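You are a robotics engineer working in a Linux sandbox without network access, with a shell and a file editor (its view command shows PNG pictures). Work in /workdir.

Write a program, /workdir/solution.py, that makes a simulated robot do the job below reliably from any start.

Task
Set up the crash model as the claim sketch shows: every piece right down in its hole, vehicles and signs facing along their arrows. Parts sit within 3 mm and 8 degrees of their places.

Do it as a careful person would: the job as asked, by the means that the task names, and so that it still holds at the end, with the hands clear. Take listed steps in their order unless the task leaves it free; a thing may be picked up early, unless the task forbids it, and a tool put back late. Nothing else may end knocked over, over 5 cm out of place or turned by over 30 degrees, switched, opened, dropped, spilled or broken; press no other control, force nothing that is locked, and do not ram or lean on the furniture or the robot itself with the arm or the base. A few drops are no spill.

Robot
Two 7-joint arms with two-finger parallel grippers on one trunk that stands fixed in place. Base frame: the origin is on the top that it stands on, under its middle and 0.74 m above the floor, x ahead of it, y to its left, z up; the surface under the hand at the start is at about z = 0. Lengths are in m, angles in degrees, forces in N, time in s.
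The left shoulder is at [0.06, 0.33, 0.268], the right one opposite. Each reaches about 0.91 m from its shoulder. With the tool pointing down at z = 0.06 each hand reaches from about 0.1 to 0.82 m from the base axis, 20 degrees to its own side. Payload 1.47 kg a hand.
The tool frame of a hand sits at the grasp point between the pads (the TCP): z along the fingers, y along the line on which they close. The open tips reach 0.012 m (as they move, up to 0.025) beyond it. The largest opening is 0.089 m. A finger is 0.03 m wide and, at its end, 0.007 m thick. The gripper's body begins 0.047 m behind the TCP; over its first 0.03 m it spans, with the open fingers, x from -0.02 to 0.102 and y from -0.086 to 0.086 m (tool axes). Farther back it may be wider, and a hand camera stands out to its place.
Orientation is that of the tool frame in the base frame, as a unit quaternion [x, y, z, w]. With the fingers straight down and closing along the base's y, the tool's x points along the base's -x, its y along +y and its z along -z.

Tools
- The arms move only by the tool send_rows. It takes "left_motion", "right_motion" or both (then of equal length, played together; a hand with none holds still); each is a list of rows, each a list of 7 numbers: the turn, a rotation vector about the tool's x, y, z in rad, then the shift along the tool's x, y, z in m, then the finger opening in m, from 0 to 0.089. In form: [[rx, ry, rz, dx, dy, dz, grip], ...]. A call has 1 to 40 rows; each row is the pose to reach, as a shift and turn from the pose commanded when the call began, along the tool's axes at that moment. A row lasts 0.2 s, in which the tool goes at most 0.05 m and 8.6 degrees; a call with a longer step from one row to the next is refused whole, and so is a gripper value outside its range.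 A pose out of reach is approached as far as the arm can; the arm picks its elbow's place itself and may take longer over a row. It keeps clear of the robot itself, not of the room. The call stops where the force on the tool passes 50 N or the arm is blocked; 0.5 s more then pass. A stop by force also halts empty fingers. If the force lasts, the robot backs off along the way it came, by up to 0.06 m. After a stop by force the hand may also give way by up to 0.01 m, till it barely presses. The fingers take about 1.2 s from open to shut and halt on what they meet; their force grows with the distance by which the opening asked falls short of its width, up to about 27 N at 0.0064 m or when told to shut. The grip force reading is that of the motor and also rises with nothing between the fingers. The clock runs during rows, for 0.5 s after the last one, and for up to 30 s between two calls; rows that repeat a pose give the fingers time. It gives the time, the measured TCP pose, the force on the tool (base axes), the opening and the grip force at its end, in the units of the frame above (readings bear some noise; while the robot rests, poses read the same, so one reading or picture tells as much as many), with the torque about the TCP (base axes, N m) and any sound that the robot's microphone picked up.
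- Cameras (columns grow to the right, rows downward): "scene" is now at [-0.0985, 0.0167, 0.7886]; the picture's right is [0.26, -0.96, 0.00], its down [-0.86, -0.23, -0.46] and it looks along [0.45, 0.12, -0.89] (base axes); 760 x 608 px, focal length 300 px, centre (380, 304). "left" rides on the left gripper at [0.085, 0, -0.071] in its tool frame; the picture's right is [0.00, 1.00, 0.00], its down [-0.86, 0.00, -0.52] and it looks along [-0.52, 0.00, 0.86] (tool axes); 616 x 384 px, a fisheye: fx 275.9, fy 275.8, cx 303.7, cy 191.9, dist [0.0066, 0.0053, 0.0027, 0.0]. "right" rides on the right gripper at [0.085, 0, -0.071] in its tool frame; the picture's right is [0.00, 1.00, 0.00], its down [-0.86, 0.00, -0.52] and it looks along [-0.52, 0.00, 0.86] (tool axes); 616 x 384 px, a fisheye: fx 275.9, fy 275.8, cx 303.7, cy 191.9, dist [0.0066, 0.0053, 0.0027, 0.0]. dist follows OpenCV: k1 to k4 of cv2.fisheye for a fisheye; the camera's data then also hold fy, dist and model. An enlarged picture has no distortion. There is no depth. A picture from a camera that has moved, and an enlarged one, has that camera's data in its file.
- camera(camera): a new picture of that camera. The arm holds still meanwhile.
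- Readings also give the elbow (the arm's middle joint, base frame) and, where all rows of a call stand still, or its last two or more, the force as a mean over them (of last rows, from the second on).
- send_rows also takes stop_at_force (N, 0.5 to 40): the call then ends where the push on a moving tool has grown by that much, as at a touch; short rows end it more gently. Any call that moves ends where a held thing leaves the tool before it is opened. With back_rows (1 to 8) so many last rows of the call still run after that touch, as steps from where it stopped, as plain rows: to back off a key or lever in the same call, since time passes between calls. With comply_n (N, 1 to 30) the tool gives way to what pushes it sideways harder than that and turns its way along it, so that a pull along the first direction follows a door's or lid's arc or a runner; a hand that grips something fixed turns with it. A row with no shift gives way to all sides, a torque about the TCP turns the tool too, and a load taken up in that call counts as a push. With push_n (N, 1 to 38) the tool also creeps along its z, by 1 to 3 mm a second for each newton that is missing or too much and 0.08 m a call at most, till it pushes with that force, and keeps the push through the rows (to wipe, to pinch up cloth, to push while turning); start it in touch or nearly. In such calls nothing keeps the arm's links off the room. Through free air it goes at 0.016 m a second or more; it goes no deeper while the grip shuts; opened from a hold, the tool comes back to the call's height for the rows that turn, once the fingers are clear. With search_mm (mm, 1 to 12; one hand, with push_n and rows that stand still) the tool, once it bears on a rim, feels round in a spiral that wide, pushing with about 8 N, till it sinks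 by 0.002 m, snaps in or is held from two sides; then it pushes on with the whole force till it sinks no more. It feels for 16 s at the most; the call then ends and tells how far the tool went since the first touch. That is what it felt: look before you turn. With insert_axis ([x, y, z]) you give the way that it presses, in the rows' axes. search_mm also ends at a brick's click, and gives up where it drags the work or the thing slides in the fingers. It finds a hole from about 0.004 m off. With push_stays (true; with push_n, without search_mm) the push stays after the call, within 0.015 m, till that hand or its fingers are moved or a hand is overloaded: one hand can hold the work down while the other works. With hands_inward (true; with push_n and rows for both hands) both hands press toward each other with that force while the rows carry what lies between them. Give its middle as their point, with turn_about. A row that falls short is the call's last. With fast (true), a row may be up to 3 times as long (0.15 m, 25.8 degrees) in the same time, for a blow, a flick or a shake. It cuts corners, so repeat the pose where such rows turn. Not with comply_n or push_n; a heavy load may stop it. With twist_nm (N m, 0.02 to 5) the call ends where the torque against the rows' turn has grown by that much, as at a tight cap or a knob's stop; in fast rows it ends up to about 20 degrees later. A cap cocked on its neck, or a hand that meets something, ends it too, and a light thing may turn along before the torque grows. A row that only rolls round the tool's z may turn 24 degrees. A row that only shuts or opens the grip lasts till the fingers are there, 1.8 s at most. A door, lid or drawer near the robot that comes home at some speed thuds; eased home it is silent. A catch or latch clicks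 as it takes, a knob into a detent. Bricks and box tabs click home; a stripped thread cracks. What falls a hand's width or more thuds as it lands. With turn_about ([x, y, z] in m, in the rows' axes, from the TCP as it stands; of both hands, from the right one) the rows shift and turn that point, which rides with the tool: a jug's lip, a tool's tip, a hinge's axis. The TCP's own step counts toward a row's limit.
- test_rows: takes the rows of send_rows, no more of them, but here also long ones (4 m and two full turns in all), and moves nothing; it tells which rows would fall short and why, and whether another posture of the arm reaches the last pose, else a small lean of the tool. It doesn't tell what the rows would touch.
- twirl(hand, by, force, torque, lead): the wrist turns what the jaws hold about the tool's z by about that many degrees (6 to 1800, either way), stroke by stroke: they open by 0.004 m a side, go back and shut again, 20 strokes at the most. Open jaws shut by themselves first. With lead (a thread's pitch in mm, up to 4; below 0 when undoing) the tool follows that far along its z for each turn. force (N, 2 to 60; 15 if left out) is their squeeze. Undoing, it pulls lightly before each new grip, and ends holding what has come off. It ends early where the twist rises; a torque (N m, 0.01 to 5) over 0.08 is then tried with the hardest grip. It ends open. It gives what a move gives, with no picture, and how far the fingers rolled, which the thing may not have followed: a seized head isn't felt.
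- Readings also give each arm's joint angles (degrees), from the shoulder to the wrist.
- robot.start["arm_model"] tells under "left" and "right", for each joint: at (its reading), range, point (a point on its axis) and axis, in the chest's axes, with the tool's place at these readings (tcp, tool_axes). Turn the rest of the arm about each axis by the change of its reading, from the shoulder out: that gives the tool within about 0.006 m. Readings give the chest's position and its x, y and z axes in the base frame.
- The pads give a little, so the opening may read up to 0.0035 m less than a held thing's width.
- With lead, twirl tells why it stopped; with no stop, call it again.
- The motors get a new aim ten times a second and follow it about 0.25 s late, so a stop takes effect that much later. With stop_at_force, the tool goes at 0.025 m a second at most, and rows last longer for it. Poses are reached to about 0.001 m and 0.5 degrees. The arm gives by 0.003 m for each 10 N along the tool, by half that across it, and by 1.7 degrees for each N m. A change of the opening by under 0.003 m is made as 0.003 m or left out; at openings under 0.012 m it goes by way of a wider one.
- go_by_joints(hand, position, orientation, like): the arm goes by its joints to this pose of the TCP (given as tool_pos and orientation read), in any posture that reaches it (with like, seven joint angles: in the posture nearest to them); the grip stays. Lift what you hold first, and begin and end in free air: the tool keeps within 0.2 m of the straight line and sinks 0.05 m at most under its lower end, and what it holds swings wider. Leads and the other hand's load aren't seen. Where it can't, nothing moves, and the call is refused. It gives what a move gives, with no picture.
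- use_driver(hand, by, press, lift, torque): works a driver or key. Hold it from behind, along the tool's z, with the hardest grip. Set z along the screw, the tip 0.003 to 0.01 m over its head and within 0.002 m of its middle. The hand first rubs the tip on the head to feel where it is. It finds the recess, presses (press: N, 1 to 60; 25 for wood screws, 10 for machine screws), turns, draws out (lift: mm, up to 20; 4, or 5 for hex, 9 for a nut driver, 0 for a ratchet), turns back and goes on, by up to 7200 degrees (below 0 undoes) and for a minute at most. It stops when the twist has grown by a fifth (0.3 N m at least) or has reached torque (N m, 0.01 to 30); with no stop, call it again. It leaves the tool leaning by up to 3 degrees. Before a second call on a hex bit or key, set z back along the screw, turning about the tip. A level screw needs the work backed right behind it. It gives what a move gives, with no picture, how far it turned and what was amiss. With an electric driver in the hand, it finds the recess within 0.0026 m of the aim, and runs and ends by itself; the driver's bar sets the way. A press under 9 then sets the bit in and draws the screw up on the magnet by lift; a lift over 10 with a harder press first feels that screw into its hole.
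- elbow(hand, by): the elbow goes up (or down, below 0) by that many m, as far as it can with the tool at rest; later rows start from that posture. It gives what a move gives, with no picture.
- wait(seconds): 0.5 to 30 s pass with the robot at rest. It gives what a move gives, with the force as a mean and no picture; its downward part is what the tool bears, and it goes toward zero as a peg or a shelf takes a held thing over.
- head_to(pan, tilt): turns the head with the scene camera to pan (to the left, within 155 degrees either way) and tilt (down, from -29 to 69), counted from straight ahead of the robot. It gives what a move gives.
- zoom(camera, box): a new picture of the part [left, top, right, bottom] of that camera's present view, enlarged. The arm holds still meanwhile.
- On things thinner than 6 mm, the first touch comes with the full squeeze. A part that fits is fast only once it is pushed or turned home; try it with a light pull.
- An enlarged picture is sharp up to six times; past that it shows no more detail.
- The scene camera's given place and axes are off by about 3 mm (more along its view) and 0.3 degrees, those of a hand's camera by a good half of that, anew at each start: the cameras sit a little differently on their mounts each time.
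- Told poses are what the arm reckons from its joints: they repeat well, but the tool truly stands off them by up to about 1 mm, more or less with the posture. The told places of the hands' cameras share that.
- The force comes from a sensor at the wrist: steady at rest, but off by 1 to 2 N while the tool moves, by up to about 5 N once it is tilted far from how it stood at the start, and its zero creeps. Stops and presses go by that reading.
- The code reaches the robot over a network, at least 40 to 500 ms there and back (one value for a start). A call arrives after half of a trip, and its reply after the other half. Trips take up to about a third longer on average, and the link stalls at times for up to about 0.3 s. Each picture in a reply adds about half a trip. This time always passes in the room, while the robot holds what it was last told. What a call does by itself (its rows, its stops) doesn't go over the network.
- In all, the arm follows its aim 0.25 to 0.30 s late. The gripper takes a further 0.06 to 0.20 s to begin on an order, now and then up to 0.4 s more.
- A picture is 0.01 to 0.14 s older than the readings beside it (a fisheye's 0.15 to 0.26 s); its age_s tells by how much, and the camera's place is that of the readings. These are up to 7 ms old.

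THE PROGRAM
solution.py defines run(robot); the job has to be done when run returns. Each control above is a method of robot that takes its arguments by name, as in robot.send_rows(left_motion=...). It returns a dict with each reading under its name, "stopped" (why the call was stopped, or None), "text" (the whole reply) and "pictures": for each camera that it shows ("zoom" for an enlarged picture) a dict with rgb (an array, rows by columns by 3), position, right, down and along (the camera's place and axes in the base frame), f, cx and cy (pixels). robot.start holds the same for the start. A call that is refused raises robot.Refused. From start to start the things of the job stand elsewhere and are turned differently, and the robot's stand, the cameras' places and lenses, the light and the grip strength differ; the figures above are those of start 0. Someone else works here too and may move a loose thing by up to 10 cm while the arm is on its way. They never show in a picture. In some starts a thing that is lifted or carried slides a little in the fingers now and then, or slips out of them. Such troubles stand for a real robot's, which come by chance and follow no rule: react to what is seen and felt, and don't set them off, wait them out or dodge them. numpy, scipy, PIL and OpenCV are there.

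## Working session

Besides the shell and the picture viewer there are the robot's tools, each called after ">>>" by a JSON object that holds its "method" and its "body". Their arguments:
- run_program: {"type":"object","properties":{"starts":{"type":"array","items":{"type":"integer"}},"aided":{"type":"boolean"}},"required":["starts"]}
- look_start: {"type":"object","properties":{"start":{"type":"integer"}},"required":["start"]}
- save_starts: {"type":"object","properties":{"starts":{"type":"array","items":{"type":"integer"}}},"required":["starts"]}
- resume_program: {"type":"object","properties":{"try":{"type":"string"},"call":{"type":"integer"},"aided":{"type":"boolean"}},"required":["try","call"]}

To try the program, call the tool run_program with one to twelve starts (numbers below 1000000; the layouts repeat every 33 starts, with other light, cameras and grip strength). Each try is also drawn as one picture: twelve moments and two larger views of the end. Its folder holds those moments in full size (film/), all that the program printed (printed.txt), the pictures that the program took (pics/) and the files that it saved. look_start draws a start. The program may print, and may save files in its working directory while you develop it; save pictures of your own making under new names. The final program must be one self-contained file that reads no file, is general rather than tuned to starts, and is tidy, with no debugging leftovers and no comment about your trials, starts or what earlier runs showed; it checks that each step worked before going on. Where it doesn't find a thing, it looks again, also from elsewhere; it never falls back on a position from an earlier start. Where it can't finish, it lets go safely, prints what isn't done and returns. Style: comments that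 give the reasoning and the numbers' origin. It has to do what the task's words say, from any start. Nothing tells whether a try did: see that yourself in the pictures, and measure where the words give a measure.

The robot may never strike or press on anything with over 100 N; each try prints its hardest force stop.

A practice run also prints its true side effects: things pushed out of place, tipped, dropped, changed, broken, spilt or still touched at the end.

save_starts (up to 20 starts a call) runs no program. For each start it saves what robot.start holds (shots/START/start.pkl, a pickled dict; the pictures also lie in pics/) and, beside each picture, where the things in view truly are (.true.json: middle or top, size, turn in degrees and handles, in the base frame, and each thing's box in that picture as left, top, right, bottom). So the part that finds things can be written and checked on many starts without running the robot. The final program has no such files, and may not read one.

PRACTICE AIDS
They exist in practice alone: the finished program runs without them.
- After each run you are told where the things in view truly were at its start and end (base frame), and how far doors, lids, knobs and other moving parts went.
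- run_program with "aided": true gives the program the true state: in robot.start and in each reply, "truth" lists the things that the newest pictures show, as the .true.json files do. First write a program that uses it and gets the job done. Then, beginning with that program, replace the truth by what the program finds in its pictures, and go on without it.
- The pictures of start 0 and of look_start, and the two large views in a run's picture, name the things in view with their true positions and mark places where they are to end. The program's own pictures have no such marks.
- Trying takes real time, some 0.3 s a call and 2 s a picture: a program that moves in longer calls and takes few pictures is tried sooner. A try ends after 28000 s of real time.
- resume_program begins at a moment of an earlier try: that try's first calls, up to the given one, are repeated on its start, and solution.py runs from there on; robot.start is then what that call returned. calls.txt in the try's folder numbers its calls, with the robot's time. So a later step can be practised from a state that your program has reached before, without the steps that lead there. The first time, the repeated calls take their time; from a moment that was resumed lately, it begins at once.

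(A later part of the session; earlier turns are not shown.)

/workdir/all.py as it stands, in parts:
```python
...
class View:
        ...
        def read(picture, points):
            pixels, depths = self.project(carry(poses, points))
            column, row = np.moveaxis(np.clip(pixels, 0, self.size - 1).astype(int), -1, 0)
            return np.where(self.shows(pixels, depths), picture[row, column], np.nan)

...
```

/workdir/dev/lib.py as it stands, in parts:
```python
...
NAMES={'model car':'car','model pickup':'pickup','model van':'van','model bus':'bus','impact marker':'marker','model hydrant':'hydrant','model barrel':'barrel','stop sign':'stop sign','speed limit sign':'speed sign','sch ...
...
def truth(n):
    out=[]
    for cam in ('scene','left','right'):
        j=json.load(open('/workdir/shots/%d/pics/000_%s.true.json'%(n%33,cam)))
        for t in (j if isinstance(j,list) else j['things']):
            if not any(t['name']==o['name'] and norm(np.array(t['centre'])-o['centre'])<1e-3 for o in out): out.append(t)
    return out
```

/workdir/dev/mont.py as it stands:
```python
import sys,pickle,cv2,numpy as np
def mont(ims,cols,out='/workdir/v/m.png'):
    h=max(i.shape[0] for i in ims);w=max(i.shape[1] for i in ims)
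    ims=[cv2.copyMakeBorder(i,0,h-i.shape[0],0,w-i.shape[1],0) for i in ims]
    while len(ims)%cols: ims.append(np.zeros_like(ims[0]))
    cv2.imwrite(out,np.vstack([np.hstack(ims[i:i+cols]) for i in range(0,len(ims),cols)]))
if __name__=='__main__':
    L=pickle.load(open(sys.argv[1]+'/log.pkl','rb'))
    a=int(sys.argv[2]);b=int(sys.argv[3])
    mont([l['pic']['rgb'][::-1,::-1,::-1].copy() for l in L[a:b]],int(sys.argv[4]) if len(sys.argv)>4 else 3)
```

```bash
cd /workdir && cat src/g_arm.py src/z_run.py dev/build.py dev/dbg.py
```

```text
# ---------------------------------------------------------------- moving and looking

class Setback(Exception):
    """A step didn't work; the job goes on from what is known now."""


class NoWay(Setback):
    """A move can't be planned; nothing has moved."""


class Rig:
    """The robot: its latest readings, its two arms and its cameras."""

    def __init__(self, robot, world):
        self.robot, self.world, self.state = robot, world, dict(robot.start)
        self.arms = {hand: Arm(self, hand) for hand in SIDES}
        self.gains = {camera: np.ones(3) for camera in ("scene", *SIDES)}
        self.lenses, self.scene_error = dict(robot.start["pictures"]), np.zeros(3)

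    def call(self, control, **arguments):
        try:
            reply = getattr(self.robot, control)(**arguments)
        except self.robot.Refused as refusal:
            raise Setback(f"{control} was refused: {refusal}") from refusal
        self.state.update(reply)
        if reply.get("stopped"):  #dbg
            log("  stopped:", control, reply["stopped"])  #dbg
        return reply

    def turn_head(self, pan):
        self.call("head_to", pan=pan, tilt=62)
        self.lenses["scene"] = self.call("camera", camera="scene")["pictures"]["scene"]

    def look(self, camera, point, focal):
        """A picture about a point, enlarged to that focal length (px), with all known things expected in it."""
        lens = self.lenses[camera]
        size = np.array(lens["rgb"].shape[1::-1])
        if camera == "scene":
            local = carry(inverse(camera_pose(lens)), point)
            offset = local[:2] / local[2]
        else:
            local = carry(inverse(self.arms[camera].tool @ CAMERA), point)
            offset = unit(local[:2]) * np.arctan2(norm(local[:2]), local[2])        # a fisheye maps angles
        half = size / 2 * min(lens["f"] / focal, 1)
        middle = np.clip(lens["f"] * offset + (lens["cx"], lens["cy"]), half, size - half)
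        box_ = [int(edge) for edge in (*(middle - half), *(middle + half))]
        picture = self.call("zoom", camera=camera, box=box_)["pictures"]["zoom"]
        error = self.scene_error if camera == "scene" else self.arms[camera].tool[:3, :3] @ self.arms[camera].camera_error
        view = View(picture, shifted(camera_pose(picture), error), self.gains[camera])
        view.name = camera
        view.body = [(TRUNK, pose())] + [part for arm in self.arms.values() for part in arm.parts(camera)]
        self.expect(view)
        keep(self, view, picture)  #dbg
        return view

    def expect(self, view, *but):
        """Readies a view for measuring some things: all the others are expected."""
        view.expect(view.body + [(thing.shape, thing.T) for thing in self.world.known(but)])
        return view


def camera_pose(picture):
    axes = np.column_stack([picture["right"], picture["down"], picture["along"]])
    return pose(Rotation.from_matrix(axes).as_matrix(), picture["position"])


def between(A, B, shares):
    """Poses on the straight way from A to B."""
    shares = np.asarray(shares, float)[:, None]
    return pose(A[:3, :3] @ turn(shares * turn_of(A[:3, :3].T @ B[:3, :3])), A[:3, 3] + shares * (B[:3, 3] - A[:3, 3]))


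def backed(T, distance):
    """A tool pose drawn back along its fingers."""
    return shifted(T, -np.asarray(distance)[..., None] * T[..., :3, 2])


class Arm:
    def __init__(self, rig, hand):
        self.rig, self.hand = rig, hand
        self.aim, self.grip = self.tool, FULLY_OPEN     # what was last commanded
        self.camera_error = np.zeros(3)
        self.load, self.held = None, None               # the piece in the fingers, and its pose in the tool

    @property
    def tool(self):
        state = self.rig.state
        return pose(Rotation.from_quat(state[f"{self.hand}_orientation"]).as_matrix(), state[f"{self.hand}_tool_pos"])

    @property
    def joints(self):
        return np.radians(self.rig.state[f"{self.hand}_joint angles"])

    @property
    def gap(self):
        return self.rig.state[f"{self.hand}_finger_gap"]

    @property
    def other(self):
        return next(arm for arm in self.rig.arms.values() if arm is not self)

    def parts(self, camera):
        """What of this arm can show in a camera's picture."""
        gripper = gripper_shape(round(self.gap / MM), camera != self.hand), self.tool
        return [gripper] if camera == self.hand else [gripper, (arm_shape(forward(self.hand, self.joints)[1]), pose())]

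    def robot_blocks(self):
        """The rest of the robot, as obstacles."""
        tool, balls = forward(self.other.hand, self.other.joints)
        links = [rod(balls[a], balls[b], LINK_RADII[a]) for a, b in ((0, 2), (3, 4), (4, 9), (10, 11), (11, 14))]
        return TRUNK_BLOCKS + links + [block(tool @ pose(position=(0.025, 0, -0.06)), (0.08, 0.087, 0.085))]

    def posture(self, T, obstacles):
        """The most comfortable joint angles for a tool pose, and their cost; None if it can't be had.

        Postures with the elbow up and the wrist unflipped can all be reached from each other by rows.
        """
        q = arm_postures(self.hand, T)
        q = q[(np.abs(q[:, 2]) < 75 * DEG) & (np.abs(q[:, 4]) < 115 * DEG)]
        if not len(q):
            return None, np.inf
        room = clearance(obstacles, forward(self.hand, q)[1][:, BEYOND_ELBOW], LINK_RADII[BEYOND_ELBOW], 0.06)
        slack = np.minimum(q - JOINT_LOW, JOINT_HIGH - q)
        cost = (q[:, 2] / 0.8) ** 2 + (q[:, 4] / 1.8) ** 2 + (np.exp(-slack / (12 * DEG)) * 2).sum(1)
        cost += 2 * np.exp(-(q[:, 3] - 40 * DEG) / (12 * DEG))        # a stretched arm gives and can't follow
        cost += np.where(room > 8 * MM, 0.03 / np.maximum(room, MM) - 0.5, np.inf)
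        return (q[np.argmin(cost)], cost.min()) if np.isfinite(cost.min()) else (None, np.inf)

    def send(self, poses, grip=None, **options):
        """Goes through these poses, a row for each; tells whether the last one was reached."""
        self.grip = self.grip if grip is None else float(np.clip(grip, 0, FULLY_OPEN))
        steps = inverse(self.aim) @ np.array(poses)
        rows = np.column_stack([turn_of(steps[:, :3, :3]), steps[:, :3, 3], np.full(len(steps), self.grip)])
        reply = self.rig.call("send_rows", **{f"{self.hand}_motion": rows.tolist()}, **options)
        goal, tool = poses[-1], self.tool
        miss, twist = norm(tool[:3, 3] - goal[:3, 3]), angle_between(tool, goal)
        # Rows count from the commanded pose, which the tool misses by about 0.4 mm at random. Meeting
        # the reading part way averages that out; after a touch, the reading is all there is.
        self.aim = between(goal, tool, [0.4])[0] if miss < 1.2 * MM and twist < DEG and "push_n" not in options else tool
        if miss > 2 * MM and "push_n" not in options:  #dbg
            log("  missed by %.1f mm %.1f deg" % (miss / MM, twist / DEG), np.degrees(self.joints).round())  #dbg
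        return not reply["stopped"] and miss < 5 * MM and twist < 2.5 * DEG

    def line(self, T, grip=None, step=0.04, **options):
        count = max(norm(T[:3, 3] - self.aim[:3, 3]) / step, angle_between(self.aim, T) / (8 * DEG))
        count = int(np.clip(np.ceil(count), 1, 40))
        return self.send(between(self.aim, T, np.arange(1, count + 1) / count), grip, **options)

    def fingers(self, opening):
        self.send([self.aim], opening)

    def route(self, q_from, q_to):
        """Tool poses along the straight way in joint space, raised where things are in the way; or None."""
        count = int(np.abs(q_to - q_from).max() / (3 * DEG)) + 3
        tools, balls = forward(self.hand, np.linspace(q_from, q_to, count))
        points, room = gripper_balls(round(self.grip / MM), False)
        if self.load:
            points = np.vstack([points, carry(self.held, self.load.shape.corners)])
            room = np.pad(room, (0, len(points) - len(room)))
        points = np.concatenate([carry(tools, points), balls[:, -5:]], 1)
        room = np.concatenate([room, LINK_RADII[-5:]])
        things, lift = self.rig.world.obstacles(), np.zeros(count)
        tight = np.arange(count)
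        while len(tight):        # 25 mm is more than the arm cuts off a corner at these speeds
            tight = tight[clearance(things, points[tight] + lift[tight, None, None] * Z, room) < 25 * MM]
            lift[tight] += 0.01
            if lift.max() > 0.35:
                return None
        way = np.concatenate([[0], np.cumsum(norm(np.diff(tools[:, :3, 3], axis=0)))])
        lift = (lift - np.maximum(np.abs(way - way[:, None]) - 0.03, 0)).max(1)
        raised = np.concatenate([points, balls[:, BEYOND_ELBOW][:, :-5]], 1) + lift[:, None, None] * Z
        room = clearance(self.robot_blocks(), raised, np.concatenate([room, LINK_RADII[BEYOND_ELBOW][:-5]]))
        if room.min() < min(room[0] - 3 * MM, room[-1] - 3 * MM, 0.015):
            return None
        return shifted(tools, lift[:, None] * Z)

    def follow(self, way):
        """Goes along closely spaced poses in rows as long as allowed (0.05 m, 8.6 degrees)."""
        dense = [self.aim]
        for T in way:
            count = int(max(norm(T[:3, 3] - dense[-1][:3, 3]) / 0.008, angle_between(T, dense[-1]) / (1.5 * DEG))) + 1
            dense += list(between(dense[-1], T, np.arange(1, count + 1) / count))
        rows = [dense[0]]
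        for before, T in zip(dense, dense[1:]):
            if norm(T[:3, 3] - rows[-1][:3, 3]) > 0.045 or angle_between(T, rows[-1]) > 7.8 * DEG:
                rows.append(before)
        rows = rows[1:] + [dense[-1]]
        for part in np.array_split(np.array(rows), (len(rows) - 1) // 21 + 1):        # 21 rows turn by less than half a turn
            if not self.line_up(part[0]) or not self.send(part):
                return False
        return True

    def line_up(self, T):
        """Makes sure that T is within one row."""
        return (norm(T[:3, 3] - self.aim[:3, 3]) < 0.049 and angle_between(T, self.aim) < 8.5 * DEG) or self.line(T)

    def travel(self, T):
        """Goes to a tool pose in free air, if need be by way of the parking pose."""
        obstacles = self.rig.world.obstacles() + self.robot_blocks()
        q, _ = self.posture(T, obstacles)
        if q is None:
            raise NoWay("a pose is out of reach")
        for attempt in range(2):
            way = self.route(self.joints, q)
            for lean in (0, 25, -25, 50, -50, 80, -80) * (way is None):
                halfway = (self.joints + q) / 2 * [1, 0, 0, 0, 0, 0, 1] + np.radians([lean, 0, 0, 115, 0, 65, 0])
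                legs = self.route(self.joints, halfway), self.route(halfway, q)
                if legs[0] is not None and legs[1] is not None:
                    way = np.concatenate(legs)
                    break
            if way is None:
                raise NoWay("no free way")
            arrived = self.follow([*way, T])
            self.check_load()
            if arrived:
                return
            if attempt == 0:
                self.unwind(obstacles)
        raise Setback("the arm didn't get there")

    def unwind(self, obstacles):
        """Rises a little and takes up a comfortable posture there, where rows have led the arm astray."""
        for rise in (0.08, 0.04, 0.0):
            T = shifted(self.tool, Z * rise * (self.tool[2, 3] < 0.2))
            q, _ = self.posture(T, obstacles)
            if q is not None:
                self.line(T)
                self.rig.call("go_by_joints", hand=self.hand, position=T[:3, 3].tolist(),
                              orientation=Rotation.from_matrix(T[:3, :3]).as_quat().tolist(), like=np.degrees(q).tolist())
                self.aim = self.tool
                return

    def check_load(self):
        """Shut fingers that have met tell that the piece has slipped out."""
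        if self.load and self.gap < 2 * MM:
            kind, self.load = self.load.kind, None
            raise Setback(f"the {kind} slipped out")

    @property
    def parking_pose(self):
        """High up and to its own side, where it hides little and is out of the other arm's way."""
        side = SIDES[self.hand]
        return pose(turn(Z * side * 45 * DEG) @ np.diag([1, -1, -1]), (0.27, 0.54 * side, 0.46))

    @property
    def parked(self):
        return norm(self.tool[:3, 3] - self.parking_pose[:3, 3]) < 0.02

    def park(self):
        if not self.parked:
            self.travel(self.parking_pose)


def run(robot):
    world = World()
    rig = Rig(robot, world)
    survey = Survey(rig)
    survey.take_stock()
    log("lost", [p.kind for p in survey.lost()], rig.state["time_s"])
    _pickle.dump(dict(things=[(t.kind, t.T) for t in [world.board, *world.holders, world.sketch, world.leaflet, *world.pieces]], middle=world.middle, places=[(p.hole, p.on_board, p.kind) for p in world.places]), open("world.pkl", "wb"))
import glob,sys,re
s=''.join(open(f).read() for f in sorted(glob.glob('/workdir/src/*.py')))
if '--final' in sys.argv: s=''.join(l for l in s.splitlines(True) if not l.rstrip().endswith('#dbg'))
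else: s+=open('/workdir/dev/dbg.py').read()
compile(s,'solution.py','exec'); open('/workdir/solution.py','w').write(s); print(len(s.splitlines()),'lines')


import pickle as _pickle, time as _time  #dbg
np.set_printoptions(precision=2, suppress=True, linewidth=170)  #dbg
_N = [0]  #dbg
def log(*a):  #dbg
    with open("log.txt", "a") as f: print("[%.0f]" % _time.process_time(), *a, file=f)  #dbg
def keep(rig, view, picture):  #dbg
    _N[0] += 1  #dbg
    w = rig.world  #dbg
    things = [(t.kind, t.T, t.measured) for t in [w.board, *w.holders, w.sketch, w.leaflet, *w.pieces]]  #dbg
    st = {k: v for k, v in rig.state.items() if k not in ("pictures", "text", "arm_model")}  #dbg
    pic = dict(picture, rgb=cv2.imencode(".png", picture["rgb"])[1])  #dbg
    held = {h: (a.load.kind if a.load else None, a.held) for h, a in rig.arms.items()}  #dbg
    _pickle.dump(dict(pic=pic, camera=view.camera, name=view.name, gain=rig.gains[view.name], things=things, middle=w.middle, state=st, held=held), open("v%03d.pkl" % _N[0], "wb"))  #dbg
    log("  picture", _N[0], view.name, "t=%.0f" % rig.state["time_s"])  #dbg
```

```bash
cd /workdir && cat src/i_survey.py dev/lib.py dev/cmp.py dev/show.py
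```

```text
# ---------------------------------------------------------------- taking stock

# Large pieces are looked for first: once found, they can't be taken for smaller ones.
SEARCH_ORDER = [(*VEHICLES, "tree"), (*SIGNS, "marker", "barrel", "lamp"), ("hydrant",)]
SURE = 0.5     # least trust in a sighting


class Survey:
    """Finds the things on the desk and keeps track of them."""

    def __init__(self, rig):
        self.rig, self.world = rig, rig.world
        self.mirages = []       # (kind, place) where a close look showed no such piece

    def take_stock(self):
        world = self.world
        for arm in self.rig.arms.values():        # straight up first: nothing is known of the desk yet
            arm.line(shifted(arm.aim, np.array([-0.05, 0, 0.12])))
        self.park()
        self.find_furnishings([world.board, world.sketch, world.leaflet, *world.holders])
        if world.board.T is None or world.sketch.T is None:
            raise Setback("the board or the sketch is not to be seen")
        pairs = [[world.board], [world.sketch, world.leaflet], world.holders]
        world.middle = np.median([np.mean([thing.T[1, 3] for thing in pair]) for pair in pairs
                                  if all(thing.T is not None for thing in pair)])
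        seen = world.board.T
        for arm in self.rig.arms.values():
            self.calibrate(arm)
            arm.park()
        error = (world.board.T - seen)[:3, 3]        # the head's camera is off by what a hand's finds the board moved
        if norm(error) < 0.02:
            self.rig.scene_error = error
            for thing in world.known([world.board]):
                thing.T = flat_pose(thing, *(thing.T[:3, 3] + error)[:2], yaw_of(thing.T))
        self.read_sketch()
        self.complete()

    def park(self):
        for arm in self.rig.arms.values():
            arm.park()

    def wide_views(self):
        """Ever other views of the desk as a whole."""
        for pan in (None, 0, 25, -25):
            if pan is not None:
                self.rig.turn_head(pan)
            yield self.rig.look("scene", np.array([0.3, self.world.middle + (pan or 0) * 0.01, 0]), 480)
        for hand, side in SIDES.items():
            yield self.rig.look(hand, np.array([0.35, 0.3 * side, 0]), 330)

    def find_furnishings(self, missing):
        """Finds the board, stands or holders, wherever they are on the desk; tells whether all were found."""
        for view in self.wide_views():
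            for thing in list(missing):
                T, share = find_flat(self.rig.expect(view, thing), thing, self.world.ground(thing))
                log(thing.kind, None if T is None else (T[:3, 3] / MM, "yaw %.1f share %.2f" % (yaw_of(T) / DEG, share)))  #dbg
                if share > 0.5:
                    self.world.shift(thing, T)
                    missing = [other for other in missing if other is not thing]
                    if thing is self.world.board:
                        self.balance(view)
            if not missing:
                return True
        return False

    def balance(self, view):
        """Takes the colour cast out of a view, and of that camera's later ones."""
        gain = colour_cast(self.rig.expect(view, self.world.board), self.world.board.T)
        if gain is not None:
            self.rig.gains[view.name] = self.rig.gains[view.name] * gain
            view.tint(gain)

    def calibrate(self, arm):
        """Measures how a hand's camera sits on its mount.

        Where the pads show gives that across the line of sight, the board's known height along it.
        """
        board = self.world.board
        self.go_and_see(arm, board.T[:3, 3], 0.3)
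        view = self.rig.look(arm.hand, carry(arm.tool, Z * 0.02), 520)
        T, board_share, _ = fit_edges(BOARD, board.T, [self.rig.expect(view, board)], stiffness(0.01, 2 * DEG), (16, 8, 4, 3))
        self.balance(view)
        view.expect([])
        pads, share, _ = fit_edges(Shape(finger_parts(arm.gap)[:4]), arm.tool, [view], stiffness(2 * MM, 0.05 * DEG), (14, 8, 4, 3))
        if min(share, board_share) > 0.4:
            error, sight = arm.tool[:3, 3] - pads[:3, 3], carry(arm.tool, Z * 0.005) - view.origin
            error += sight * (BOARD_TOP - T[2, 3] - error[2]) / sight[2]
            arm.camera_error = arm.tool[:3, :3].T @ error
            board.T = flat_pose(board, *(T[:3, 3] + error)[:2], yaw_of(T))
        log("pads", arm.hand, arm.camera_error / MM, "shares %.2f %.2f" % (share, board_share), board.T[:3, 3] / MM)  #dbg

    def read_sketch(self):
        """Reads the sketch with the scene camera or, where that leaves doubt, with a hand's."""
        sketch = self.world.sketch
        middle = carry(sketch.T @ MAP, np.zeros(3))
        for camera in ("scene", "right", "left"):
            if camera != "scene":
                self.go_and_see(self.rig.arms[camera], middle, 0.36, (50, 35, 65), towards=-sketch.T[:3, 1])
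            view = self.rig.look(camera, middle, 1200 if camera == "scene" else 450)
            T = fit_edges(SKETCH, sketch.T, [self.rig.expect(view, sketch)], stiffness(0.01, 2 * DEG), (12, 8, 5, 3, 3))[0]
            self.world.places = read_sketch(view, T)
            self.park()
            if self.world.places:
                return
        raise Setback("the sketch can't be read")

    def viewpoints(self, arm, point, distance, heights, towards):
        """Tool poses from which the hand's camera has a free sight of a point, the handiest first.

        `heights` are elevations in degrees, in order of preference; `towards` is a preferred side.
        """
        obstacles = self.world.obstacles() + arm.robot_blocks()
        points, room = gripper_balls(round(FULLY_OPEN / MM), False)
        options = []
        for rank, azimuth in product(range(len(heights)), np.arange(0, 360, 30) * DEG):
            elevation = heights[rank] * DEG
            outward = np.array([np.cos(azimuth) * np.cos(elevation), np.sin(azimuth) * np.cos(elevation), np.sin(elevation)])
            right = np.array([np.sin(azimuth), -np.cos(azimuth), 0])
            T = pose(np.column_stack([right, np.cross(right, outward), -outward]), point + distance * outward) @ inverse(CAMERA)
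            cost = arm.posture(T, obstacles)[1]
            if np.isfinite(cost) and clearance(obstacles, carry(T, points), room) > 0.025:
                sight = point + np.arange(0.055, distance, 0.01)[:, None] * outward
                hidden = clearance(obstacles, sight) < 0.012
                options.append((cost + 0.5 * rank + 4 * hidden + 0.3 * angle_between(T, arm.tool) - 4 * outward @ towards, T))
        return [T for _, T in sorted(options, key=lambda option: option[0])]

    def go_and_see(self, arm, point, distance, heights=(65, 80, 50), towards=np.zeros(3)):
        arm.other.park()
        for T in self.viewpoints(arm, point, distance, heights, towards)[:4]:
            try:
                return arm.travel(T)
            except NoWay:
                continue
        raise NoWay("no viewpoint can be reached")

    def send_a_camera(self, point, distance, **wishes):
        """Brings the handier arm's camera to see a point; gives that arm, or None."""
        for arm in sorted(self.rig.arms.values(), key=lambda arm: -point[1] * SIDES[arm.hand] - 0.1 * arm.other.parked):
            try:
                self.go_and_see(arm, point, distance, **wishes)
                return arm
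            except NoWay:
                continue
        return None

    def lost(self):
        held = [arm.load for arm in self.rig.arms.values()]
        return [piece for piece in self.world.pieces if piece.T is None and piece not in held]

    def spot(self, views, any_way=False, sure=SURE):
        """Looks for the lost pieces in some views."""
        ground = self.world.ground()
        for kinds in SEARCH_ORDER:
            found = [sighting for kind in kinds if any(piece.kind == kind for piece in self.lost()) for view in views
                     for sighting in sightings(self.rig.expect(view), kind, ground, self.world.on_desk, any_way)]
            found = [sighting for sighting in found if sighting.trust > sure + 0.15 * sum(
                kind == sighting.kind and norm(place - sighting.centre) < 0.02 for kind, place in self.mirages)]
            for sighting in sorted(found, key=lambda sighting: -sighting.merit):
                piece = next((piece for piece in self.lost() if piece.kind == sighting.kind), None)
                if piece:
                    self.rig.expect(sighting.view)        # what has been found since may explain it
                    sighting.weigh()
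                    if sighting.trust > sure and all(norm(other.centre - sighting.centre) > 0.018
                                                     for other in self.world.known() if other in self.world.pieces):
                        piece.T, piece.measured, piece.place = sighting.T, False, None
                        log("  found", piece.kind, sighting.view.name, "%.2f" % sighting.trust, (piece.centre / MM).round(), "up %.2f" % piece.T[2, 2])  #dbg

    def search(self):
        """Searches the desk till no piece is lost: from the head, then by hand where the head can't see.

        A second round looks at everything by hand, also for pieces that lean on something.
        """
        desk = grid(np.arange(-0.04, 0.62, 0.02), self.world.middle + np.arange(-0.6, 0.61, 0.02), (0.025,))
        desk = desk[self.world.on_desk(desk)]
        self.park()
        views = [self.rig.look("scene", np.array([x, self.world.middle + y, 0]), 1600)
                 for x, y in product((0.07, 0.25, 0.47), (-0.45, -0.15, 0.15, 0.45))]
        self.spot(views)
        self.spot(views)        # with most things explained, the faint ones stand out
        for thorough in (False, True):
            unseen = desk if thorough else self.beyond(desk, views)
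            while self.lost() and len(unseen):
                crowd = norm(unseen[:, None] - unseen) < 0.11
                near = crowd[np.argmax(crowd.sum(1))]
                point = unseen[near].mean(0)
                unseen = unseen[~near]
                arm = self.send_a_camera(point, 0.38)
                if arm:
                    view = self.rig.look(arm.hand, point, 720)
                    self.spot([view], thorough, SURE - 0.1 * thorough)
                    unseen = self.beyond(unseen, [view])
            if not thorough:
                self.spot(views, True)

    def beyond(self, points, views):
        """Those points round which no view would show a whole piece."""
        for view in views:
            around = points[:, None] + 0.025 * np.array([X, -X, Y, -Y]) + 0.03 * Z
            points = points[~self.rig.expect(view).shows(*view.project(around)).all(1)]
        return points

    def examine(self, piece, view, reach=0.045):
        """Measures a piece in a close view, against the poses and kinds that it could be taken for.

        Tells whether it is there, within `reach` of where it was thought to be.
        """
        ground, centre = self.world.ground(), piece.centre
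        self.rig.expect(view, piece)
        kinds = SIGNS if piece.kind in SIGNS and not piece.measured else [piece.kind]
        found = [rival for kind in kinds for rival in with_rivals(Sighting(view, kind, ground, piece.T), ground)]
        if not piece.measured or found[0].trust < 0.75:
            for kind in kinds:
                found += with_rivals(Sighting(view, kind, ground, drawn_to_colours(view, kind, piece.T)), ground)
                found += sightings(view, kind, ground, lambda points: norm((points - centre)[:, :2]) < reach, True, 2)
        best = max(found, key=lambda sighting: sighting.merit)
        if piece.measured and found[0].merit > 0.85 * best.merit:        # a near tie is no reason to doubt what was seen before
            best = found[0]
        log("  examined", piece.kind, "as", best.kind, "%.2f" % best.trust, (best.centre / MM).round(1), "moved %.1f" % (norm(best.centre - centre) / MM), "up %.2f gap %.1f" % (best.T[2, 2], best.gap / MM), "plain" if best.plain else "")  #dbg
        if best.kind != piece.kind or best.trust < SURE:
            return False
        rivals = [other.merit for other in found if other.kind != best.kind or norm(other.T[:3, 2] - best.T[:3, 2]) > 0.6
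                  or (not is_round(best.kind) and angle_between(other.T, best.T) > 0.6)]
        log("    rival %.2f" % (max(rivals, default=0) / best.merit))  #dbg
        same = piece.measured and norm(best.centre - centre) < 6 * MM and best is found[0]
        piece.T, piece.measured = best.T, same or (best.plain and max(rivals, default=0) < 0.8 * best.merit)
        return True

    def close_up(self, arm, piece):
        """A picture that the piece half fills, or as near to that as the camera allows."""
        distance = norm(piece.centre - carry(arm.tool, CAMERA[:3, 3]))
        return self.rig.look(arm.hand, piece.centre, min(1600, 308 * distance / (piece.shape.radius + 0.03)))

    def in_sight(self, arm, piece):
        """Whether a hand's camera, where it is, has a good view of a piece."""
        camera = arm.tool @ CAMERA
        sight = piece.centre - camera[:3, 3]
        way = camera[:3, 3] + sight * np.linspace(0, 1, 40)[:, None]
        fingers = gripper_shape(round(arm.gap / MM), False)
        rays = (carry(piece.T, piece.shape.corners) - camera[:3, 3]) @ arm.tool[:3, :3]
        return (norm(sight) < 0.36 and unit(sight) @ camera[:3, 2] > np.cos(30 * DEG)
                and clearance(self.world.obstacles([piece]) + TRUNK_BLOCKS, way[:-4]) > 0.01
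                and not np.isfinite(fingers.cast(CAMERA[:3, 3], rays)[0]).any())

    def confirm(self, piece, attempt):
        """Looks closely at a piece, each attempt from another side, and at what else is in doubt there."""
        side = np.zeros(3) if attempt == 0 else turn(Z * attempt * 110 * DEG) @ X
        if piece.kind in SIGNS and piece.T[2, 2] > 0.7:        # a sign that stands is best seen from before or behind
            side += 0.7 * piece.T[:3, 0] * np.sign(piece.T[0, 0] * -1)
        arm = self.send_a_camera(piece.centre, 0.25, heights=(55, 70, 45), towards=side)
        if arm is None:
            return self.give_up_on(piece)
        for other in self.world.pieces:
            if other.T is not None and not other.measured and (other is piece or self.in_sight(arm, other)):
                view = self.close_up(arm, other)
                self.refit_slabs(view)
                if not self.examine(other, view) and other is piece:
                    self.give_up_on(piece)
                    self.spot([view], True)

    def give_up_on(self, piece):
        """The piece isn't where it was thought to be. Only a surer sighting there will count from now on."""
        self.mirages.append((piece.kind, piece.centre))
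        piece.T, piece.measured, piece.place = None, False, None

    def refit_slabs(self, view):
        """Corrects the holders by what shows of them in a close view."""
        for holder in self.world.holders:
            if holder.T is not None and len(self.rig.expect(view, holder).outline(HOLDER, holder.T, 100)[0]) > 25:
                T, share = fit_flat([view], holder, holder.T, (24, 12, 5, 3), 4 * MM)
                log("    holder moved", ((T - holder.T)[:3, 3] / MM).round(1), "share %.2f" % share)  #dbg
                if share > 0.55:
                    holder.T = flat_pose(holder, *T[:2, 3], yaw_of(T))

    def complete(self):
        """Searches and looks till every piece is known for sure, or three rounds are spent."""
        for attempt in range(3):
            if self.lost():
                self.search()
            for piece in sorted(self.world.pieces, key=lambda piece: 0 if piece.T is None else -piece.centre[1]):
                if piece.T is not None and not piece.measured:
                    self.confirm(piece, attempt)
import glob,sys,pickle,os
def source(upto='z'):
    return ''.join(open(f).read() for f in sorted(glob.glob('/workdir/src/*.py')) if os.path.basename(f)[0]<=upto)
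exec(compile(source(),'/workdir/all.py','exec'))
open('/workdir/all.py','w').write(source())
np.set_printoptions(precision=3,suppress=True,linewidth=170)
sys.path.insert(0,'/workdir/dev')
from mont import mont
NAMES={'model car':'car','model pickup':'pickup','model van':'van','model bus':'bus','impact marker':'marker','model hydrant':'hydrant','model barrel':'barrel','stop sign':'stop sign','speed limit sign':'speed sign','school sign':'school sign','model tree':'tree','model street lamp':'lamp'}
def cam_of(p): return pose(Rotation.from_matrix(np.column_stack([p['right'],p['down'],p['along']])).as_matrix(),p['position'])
def overlay(view,items,scale=1,crop=None,flip=True,reach=3,plain=False):
    im=np.clip(view.rgb,0,255).astype(np.uint8)[:,:,::-1].copy()
    im=(255*(im/255.)**0.75).astype(np.uint8)
    im=cv2.resize(im,None,fx=scale,fy=scale,interpolation=cv2.INTER_CUBIC)
    allp=[]
    for shape,T in items:
        pts,n,tg,w,inner=view.edges(shape,T,reach)
        px=view.project(carry(T,pts))[0]
        for p,t,ww,nn in zip(px,tg,w,n):
            ok=ww>0.25 and abs((p-t)@nn)<1.3
            q=(p+0.5)*scale-0.5
            cv2.circle(im,(int(q[0]*16),int(q[1]*16)),12,(0,255,0) if ok else (255,0,255),-1,cv2.LINE_AA,4)
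        allp.append(view.project(carry(T,shape.corners))[0])
    if crop:
        p=allp[0]; c=((p.min(0)+p.max(0))/2*scale).astype(int); h=int((p.max(0)-p.min(0)).max()*scale*0.58)+4
        im=cv2.getRectSubPix(im,(2*h,2*h),(float(c[0]),float(c[1]))); im=cv2.resize(im,(crop,crop),interpolation=cv2.INTER_AREA if 2*h>crop else cv2.INTER_CUBIC)
    return im[::-1,::-1].copy() if flip else im
import json,time
def rect(v,T,xr,yr,s):
    P=grid(np.arange(yr[1],yr[0],-1/s)-.5/s,np.arange(xr[0],xr[1],1/s)+.5/s,[0])[:,[1,0,2]]*MM
    uv,d=v.project(carry(T,P)); n=int(round((xr[1]-xr[0])*s))
    return cv2.remap(v.rgb,uv.reshape(-1,n,2).astype(np.float32),None,cv2.INTER_LINEAR)
def loadpic(path):
    j=json.load(open(path+'.json')); j={k:(np.array(v) if isinstance(v,list) else v) for k,v in j.items()}; j['rgb']=cv2.imread(path+'.png')[:,:,::-1].copy(); return j
def wire(v,items,gamma=0.6):
    im=np.clip(v.rgb,0,255).astype(np.uint8)[:,:,::-1].copy(); im=(255*(im/255.)**gamma).astype(np.uint8)
    for sh,T in items:
        for so in sh.solids:
            px,d=v.project(carry(T,so.corners))
            if d.min()>0.012: cv2.polylines(im,[cv2.convexHull((px*16).astype(np.int32))],True,(0,255,0),1,cv2.LINE_AA,4)
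    return im
def log(*a): print(*a)
def keep(*a): pass
class FakeRobot:
    class Refused(Exception): pass
    def __init__(s,st): s.start=st
def restore(run,n):
    """rig and view as they were at picture n of a run"""
    d=pickle.load(open('/workdir/runs/%s/v%03d.pkl'%(run,n),'rb')); d['pic']['rgb']=cv2.imdecode(d['pic']['rgb'],1)
    w=World(); rig=Rig(FakeRobot(dict(d['state'],pictures={})),w); w.middle=d['middle']
    for t,(k,T,m) in zip([w.board,*w.holders,w.sketch,w.leaflet,*w.pieces],d['things']): t.T,t.measured=T,m
    v=View(d['pic'],d['camera'],d['gain']); v.name=d['name']; v.body=[(TRUNK,pose())]+[p for a in rig.arms.values() for p in a.parts(v.name)]
    rig.expect(v); v.d=d
    return rig,v
def truth(n):
    out=[]
    for cam in ('scene','left','right'):
        j=json.load(open('/workdir/shots/%d/pics/000_%s.true.json'%(n%33,cam)))
        for t in (j if isinstance(j,list) else j['things']):
            if not any(t['name']==o['name'] and norm(np.array(t['centre'])-o['centre'])<1e-3 for o in out): out.append(t)
    return out
exec(open('/workdir/dev/lib.py').read())
for run in sys.argv[1:]:
    for d in sorted(glob.glob('runs/%s*'%run)):
        n=int(d.split('start')[1]); W=pickle.load(open(d+'/world.pkl','rb')); tr=truth(n); out=[]
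        for k,T in W['things']:
            if T is None: out.append('%s:LOST'%k); continue
            if k not in SHAPES: continue
            c=carry(T,SHAPES[k].centre); ts=[t for t in tr if NAMES.get(t['name'])==k]
            if not ts: out.append('%s:?(%d,%d)'%(k,*(c[:2]/MM))); continue
            t=min(ts,key=lambda t:norm(c-t['centre'])); e=norm(c-t['centre'])/MM
            dy=(yaw_of(T)/DEG+(90 if k in SIGNS else 0)-t['yaw']+180)%360-180
            if e>9 or (not is_round(k) and abs(dy)>12): out.append('%s:%.0fmm,%.0fdeg(%d,%d)'%(k,e,dy,*(c[:2]/MM)))
        print(d[5:],len([l for l in open(d+'/log.txt') if 'picture' in l]),'pics',out)
exec(open('/workdir/dev/lib.py').read())
# usage: show.py run n1 n2 ... [-c cols] [-s scale] [-w]
import argparse
a=argparse.ArgumentParser(); a.add_argument('run'); a.add_argument('n',nargs='+'); a.add_argument('-c',type=int,default=3); a.add_argument('-s',type=float,default=0.8); a.add_argument('-p',action='store_true'); a=a.parse_args()
ims=[]
for n in a.n:
    run=a.run
    if ':' in n: run,n=n.split(':')
    rig,v=restore(run,int(n))
    items=[] if a.p else [(t.shape,t.T) for t in rig.world.known()]
    for h,(k,held) in v.d['held'].items():
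        if k and held is not None and not a.p: items.append((SHAPES[k],rig.arms[h].tool@held))
    im=wire(v,items,0.75)
    if v.name!='scene': im=im[::-1,::-1].copy()
    im=cv2.resize(im,None,fx=a.s,fy=a.s,interpolation=cv2.INTER_AREA); cv2.putText(im,'%s %s'%(n,v.name),(5,18),0,0.6,(0,255,255),2); ims.append(im)
mont(ims,a.c)
```

View /workdir/start0/pics/000_scene.png

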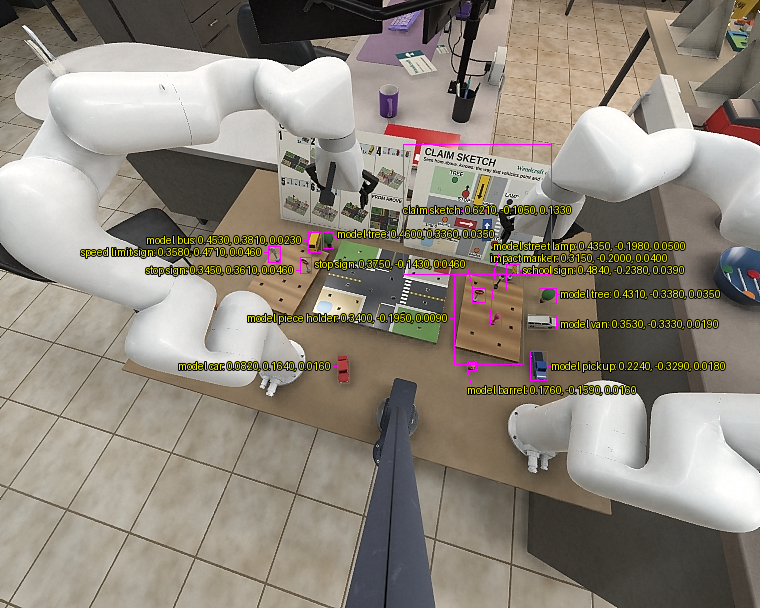

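```bash
cd /workdir && cat > dev/t15.py <<'E'
exec(open('/workdir/dev/lib.py').read())
from collections import Counter
C=Counter()
for n in range(33):
    for t in truth(n):
        k=NAMES.get(t['name'])
        if k: C[k,round(t['tilt']/5)*5,round(t['centre'][2]*1000/4)*4]+=1
for k in sorted(C): print(k,C[k])
print(truth(0)[0])
E
python dev/t15.py; ls runs; ls runs/012_start1 | head -60
```

```text
('barrel', 0, 16) 61
('barrel', 95, 8) 5
('bus', 15, 24) 18
('bus', 20, 24) 3
('bus', 25, 20) 1
('bus', 95, 16) 10
('car', 0, 16) 27
('car', 0, 24) 1
('car', 20, 16) 2
('car', 25, 16) 1
('car', 90, 16) 1
('car', 100, 16) 1
('hydrant', 0, 16) 31
('hydrant', 90, 8) 1
('lamp', 0, 48) 33
('marker', 0, 40) 33
('pickup', 0, 16) 26
('pickup', 20, 20) 2
('pickup', 95, 16) 5
('school sign', 0, 40) 29
('school sign', 0, 48) 1
('school sign', 80, 12) 1
('school sign', 95, 4) 2
('speed sign', 0, 48) 33
('stop sign', 0, 48) 66
('tree', 0, 36) 58
('tree', 75, 12) 3
('tree', 75, 16) 2
('tree', 90, 16) 1
('tree', 135, 28) 1
('van', 0, 28) 2
('van', 20, 20) 23
('van', 95, 16) 8
{'name': 'model pickup', 'centre': [0.224, -0.329, 0.018], 'size': [0.074, 0.028, 0.036], 'yaw': -170.0, 'tilt': 0, 'foot_top_z': [0.0, 0.036], 'box': [530, 351, 547, 380]}
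002_start1
004_start0
005_start0
006_start0
006_start1
006_start2
006_start3
006_start4
006_start5
007_start0
007_start1
007_start13
007_start2
007_start27
007_start3
007_start4
008_start0
008_start16
008_start19
008_start6
009_start0
010_start0
010_start27
010_start6
011_start17
011_start26
011_start27
011_start31
011_start6
012_start1
012_start13
012_start19
012_start22
012_start26
012_start31
calls.txt
film
film.png
log.txt
pics
printed.txt
solution.py
v001.pkl
v002.pkl
v003.pkl
v004.pkl
v005.pkl
v006.pkl
v007.pkl
v008.pkl
v009.pkl
v010.pkl
v011.pkl
v012.pkl
v013.pkl
v014.pkl
v015.pkl
v016.pkl
v017.pkl
v018.pkl
v019.pkl
v020.pkl
v021.pkl
v022.pkl
v023.pkl
v024.pkl
v025.pkl
v026.pkl
v027.pkl
v028.pkl
v029.pkl
v030.pkl
v031.pkl
v032.pkl
v033.pkl
v034.pkl
v035.pkl
v036.pkl
v037.pkl
v038.pkl
v039.pkl
v040.pkl
v041.pkl
v042.pkl
v043.pkl
v044.pkl
v045.pkl
v046.pkl
v047.pkl
v048.pkl
v049.pkl
v050.pkl
v051.pkl
v052.pkl
v053.pkl
```

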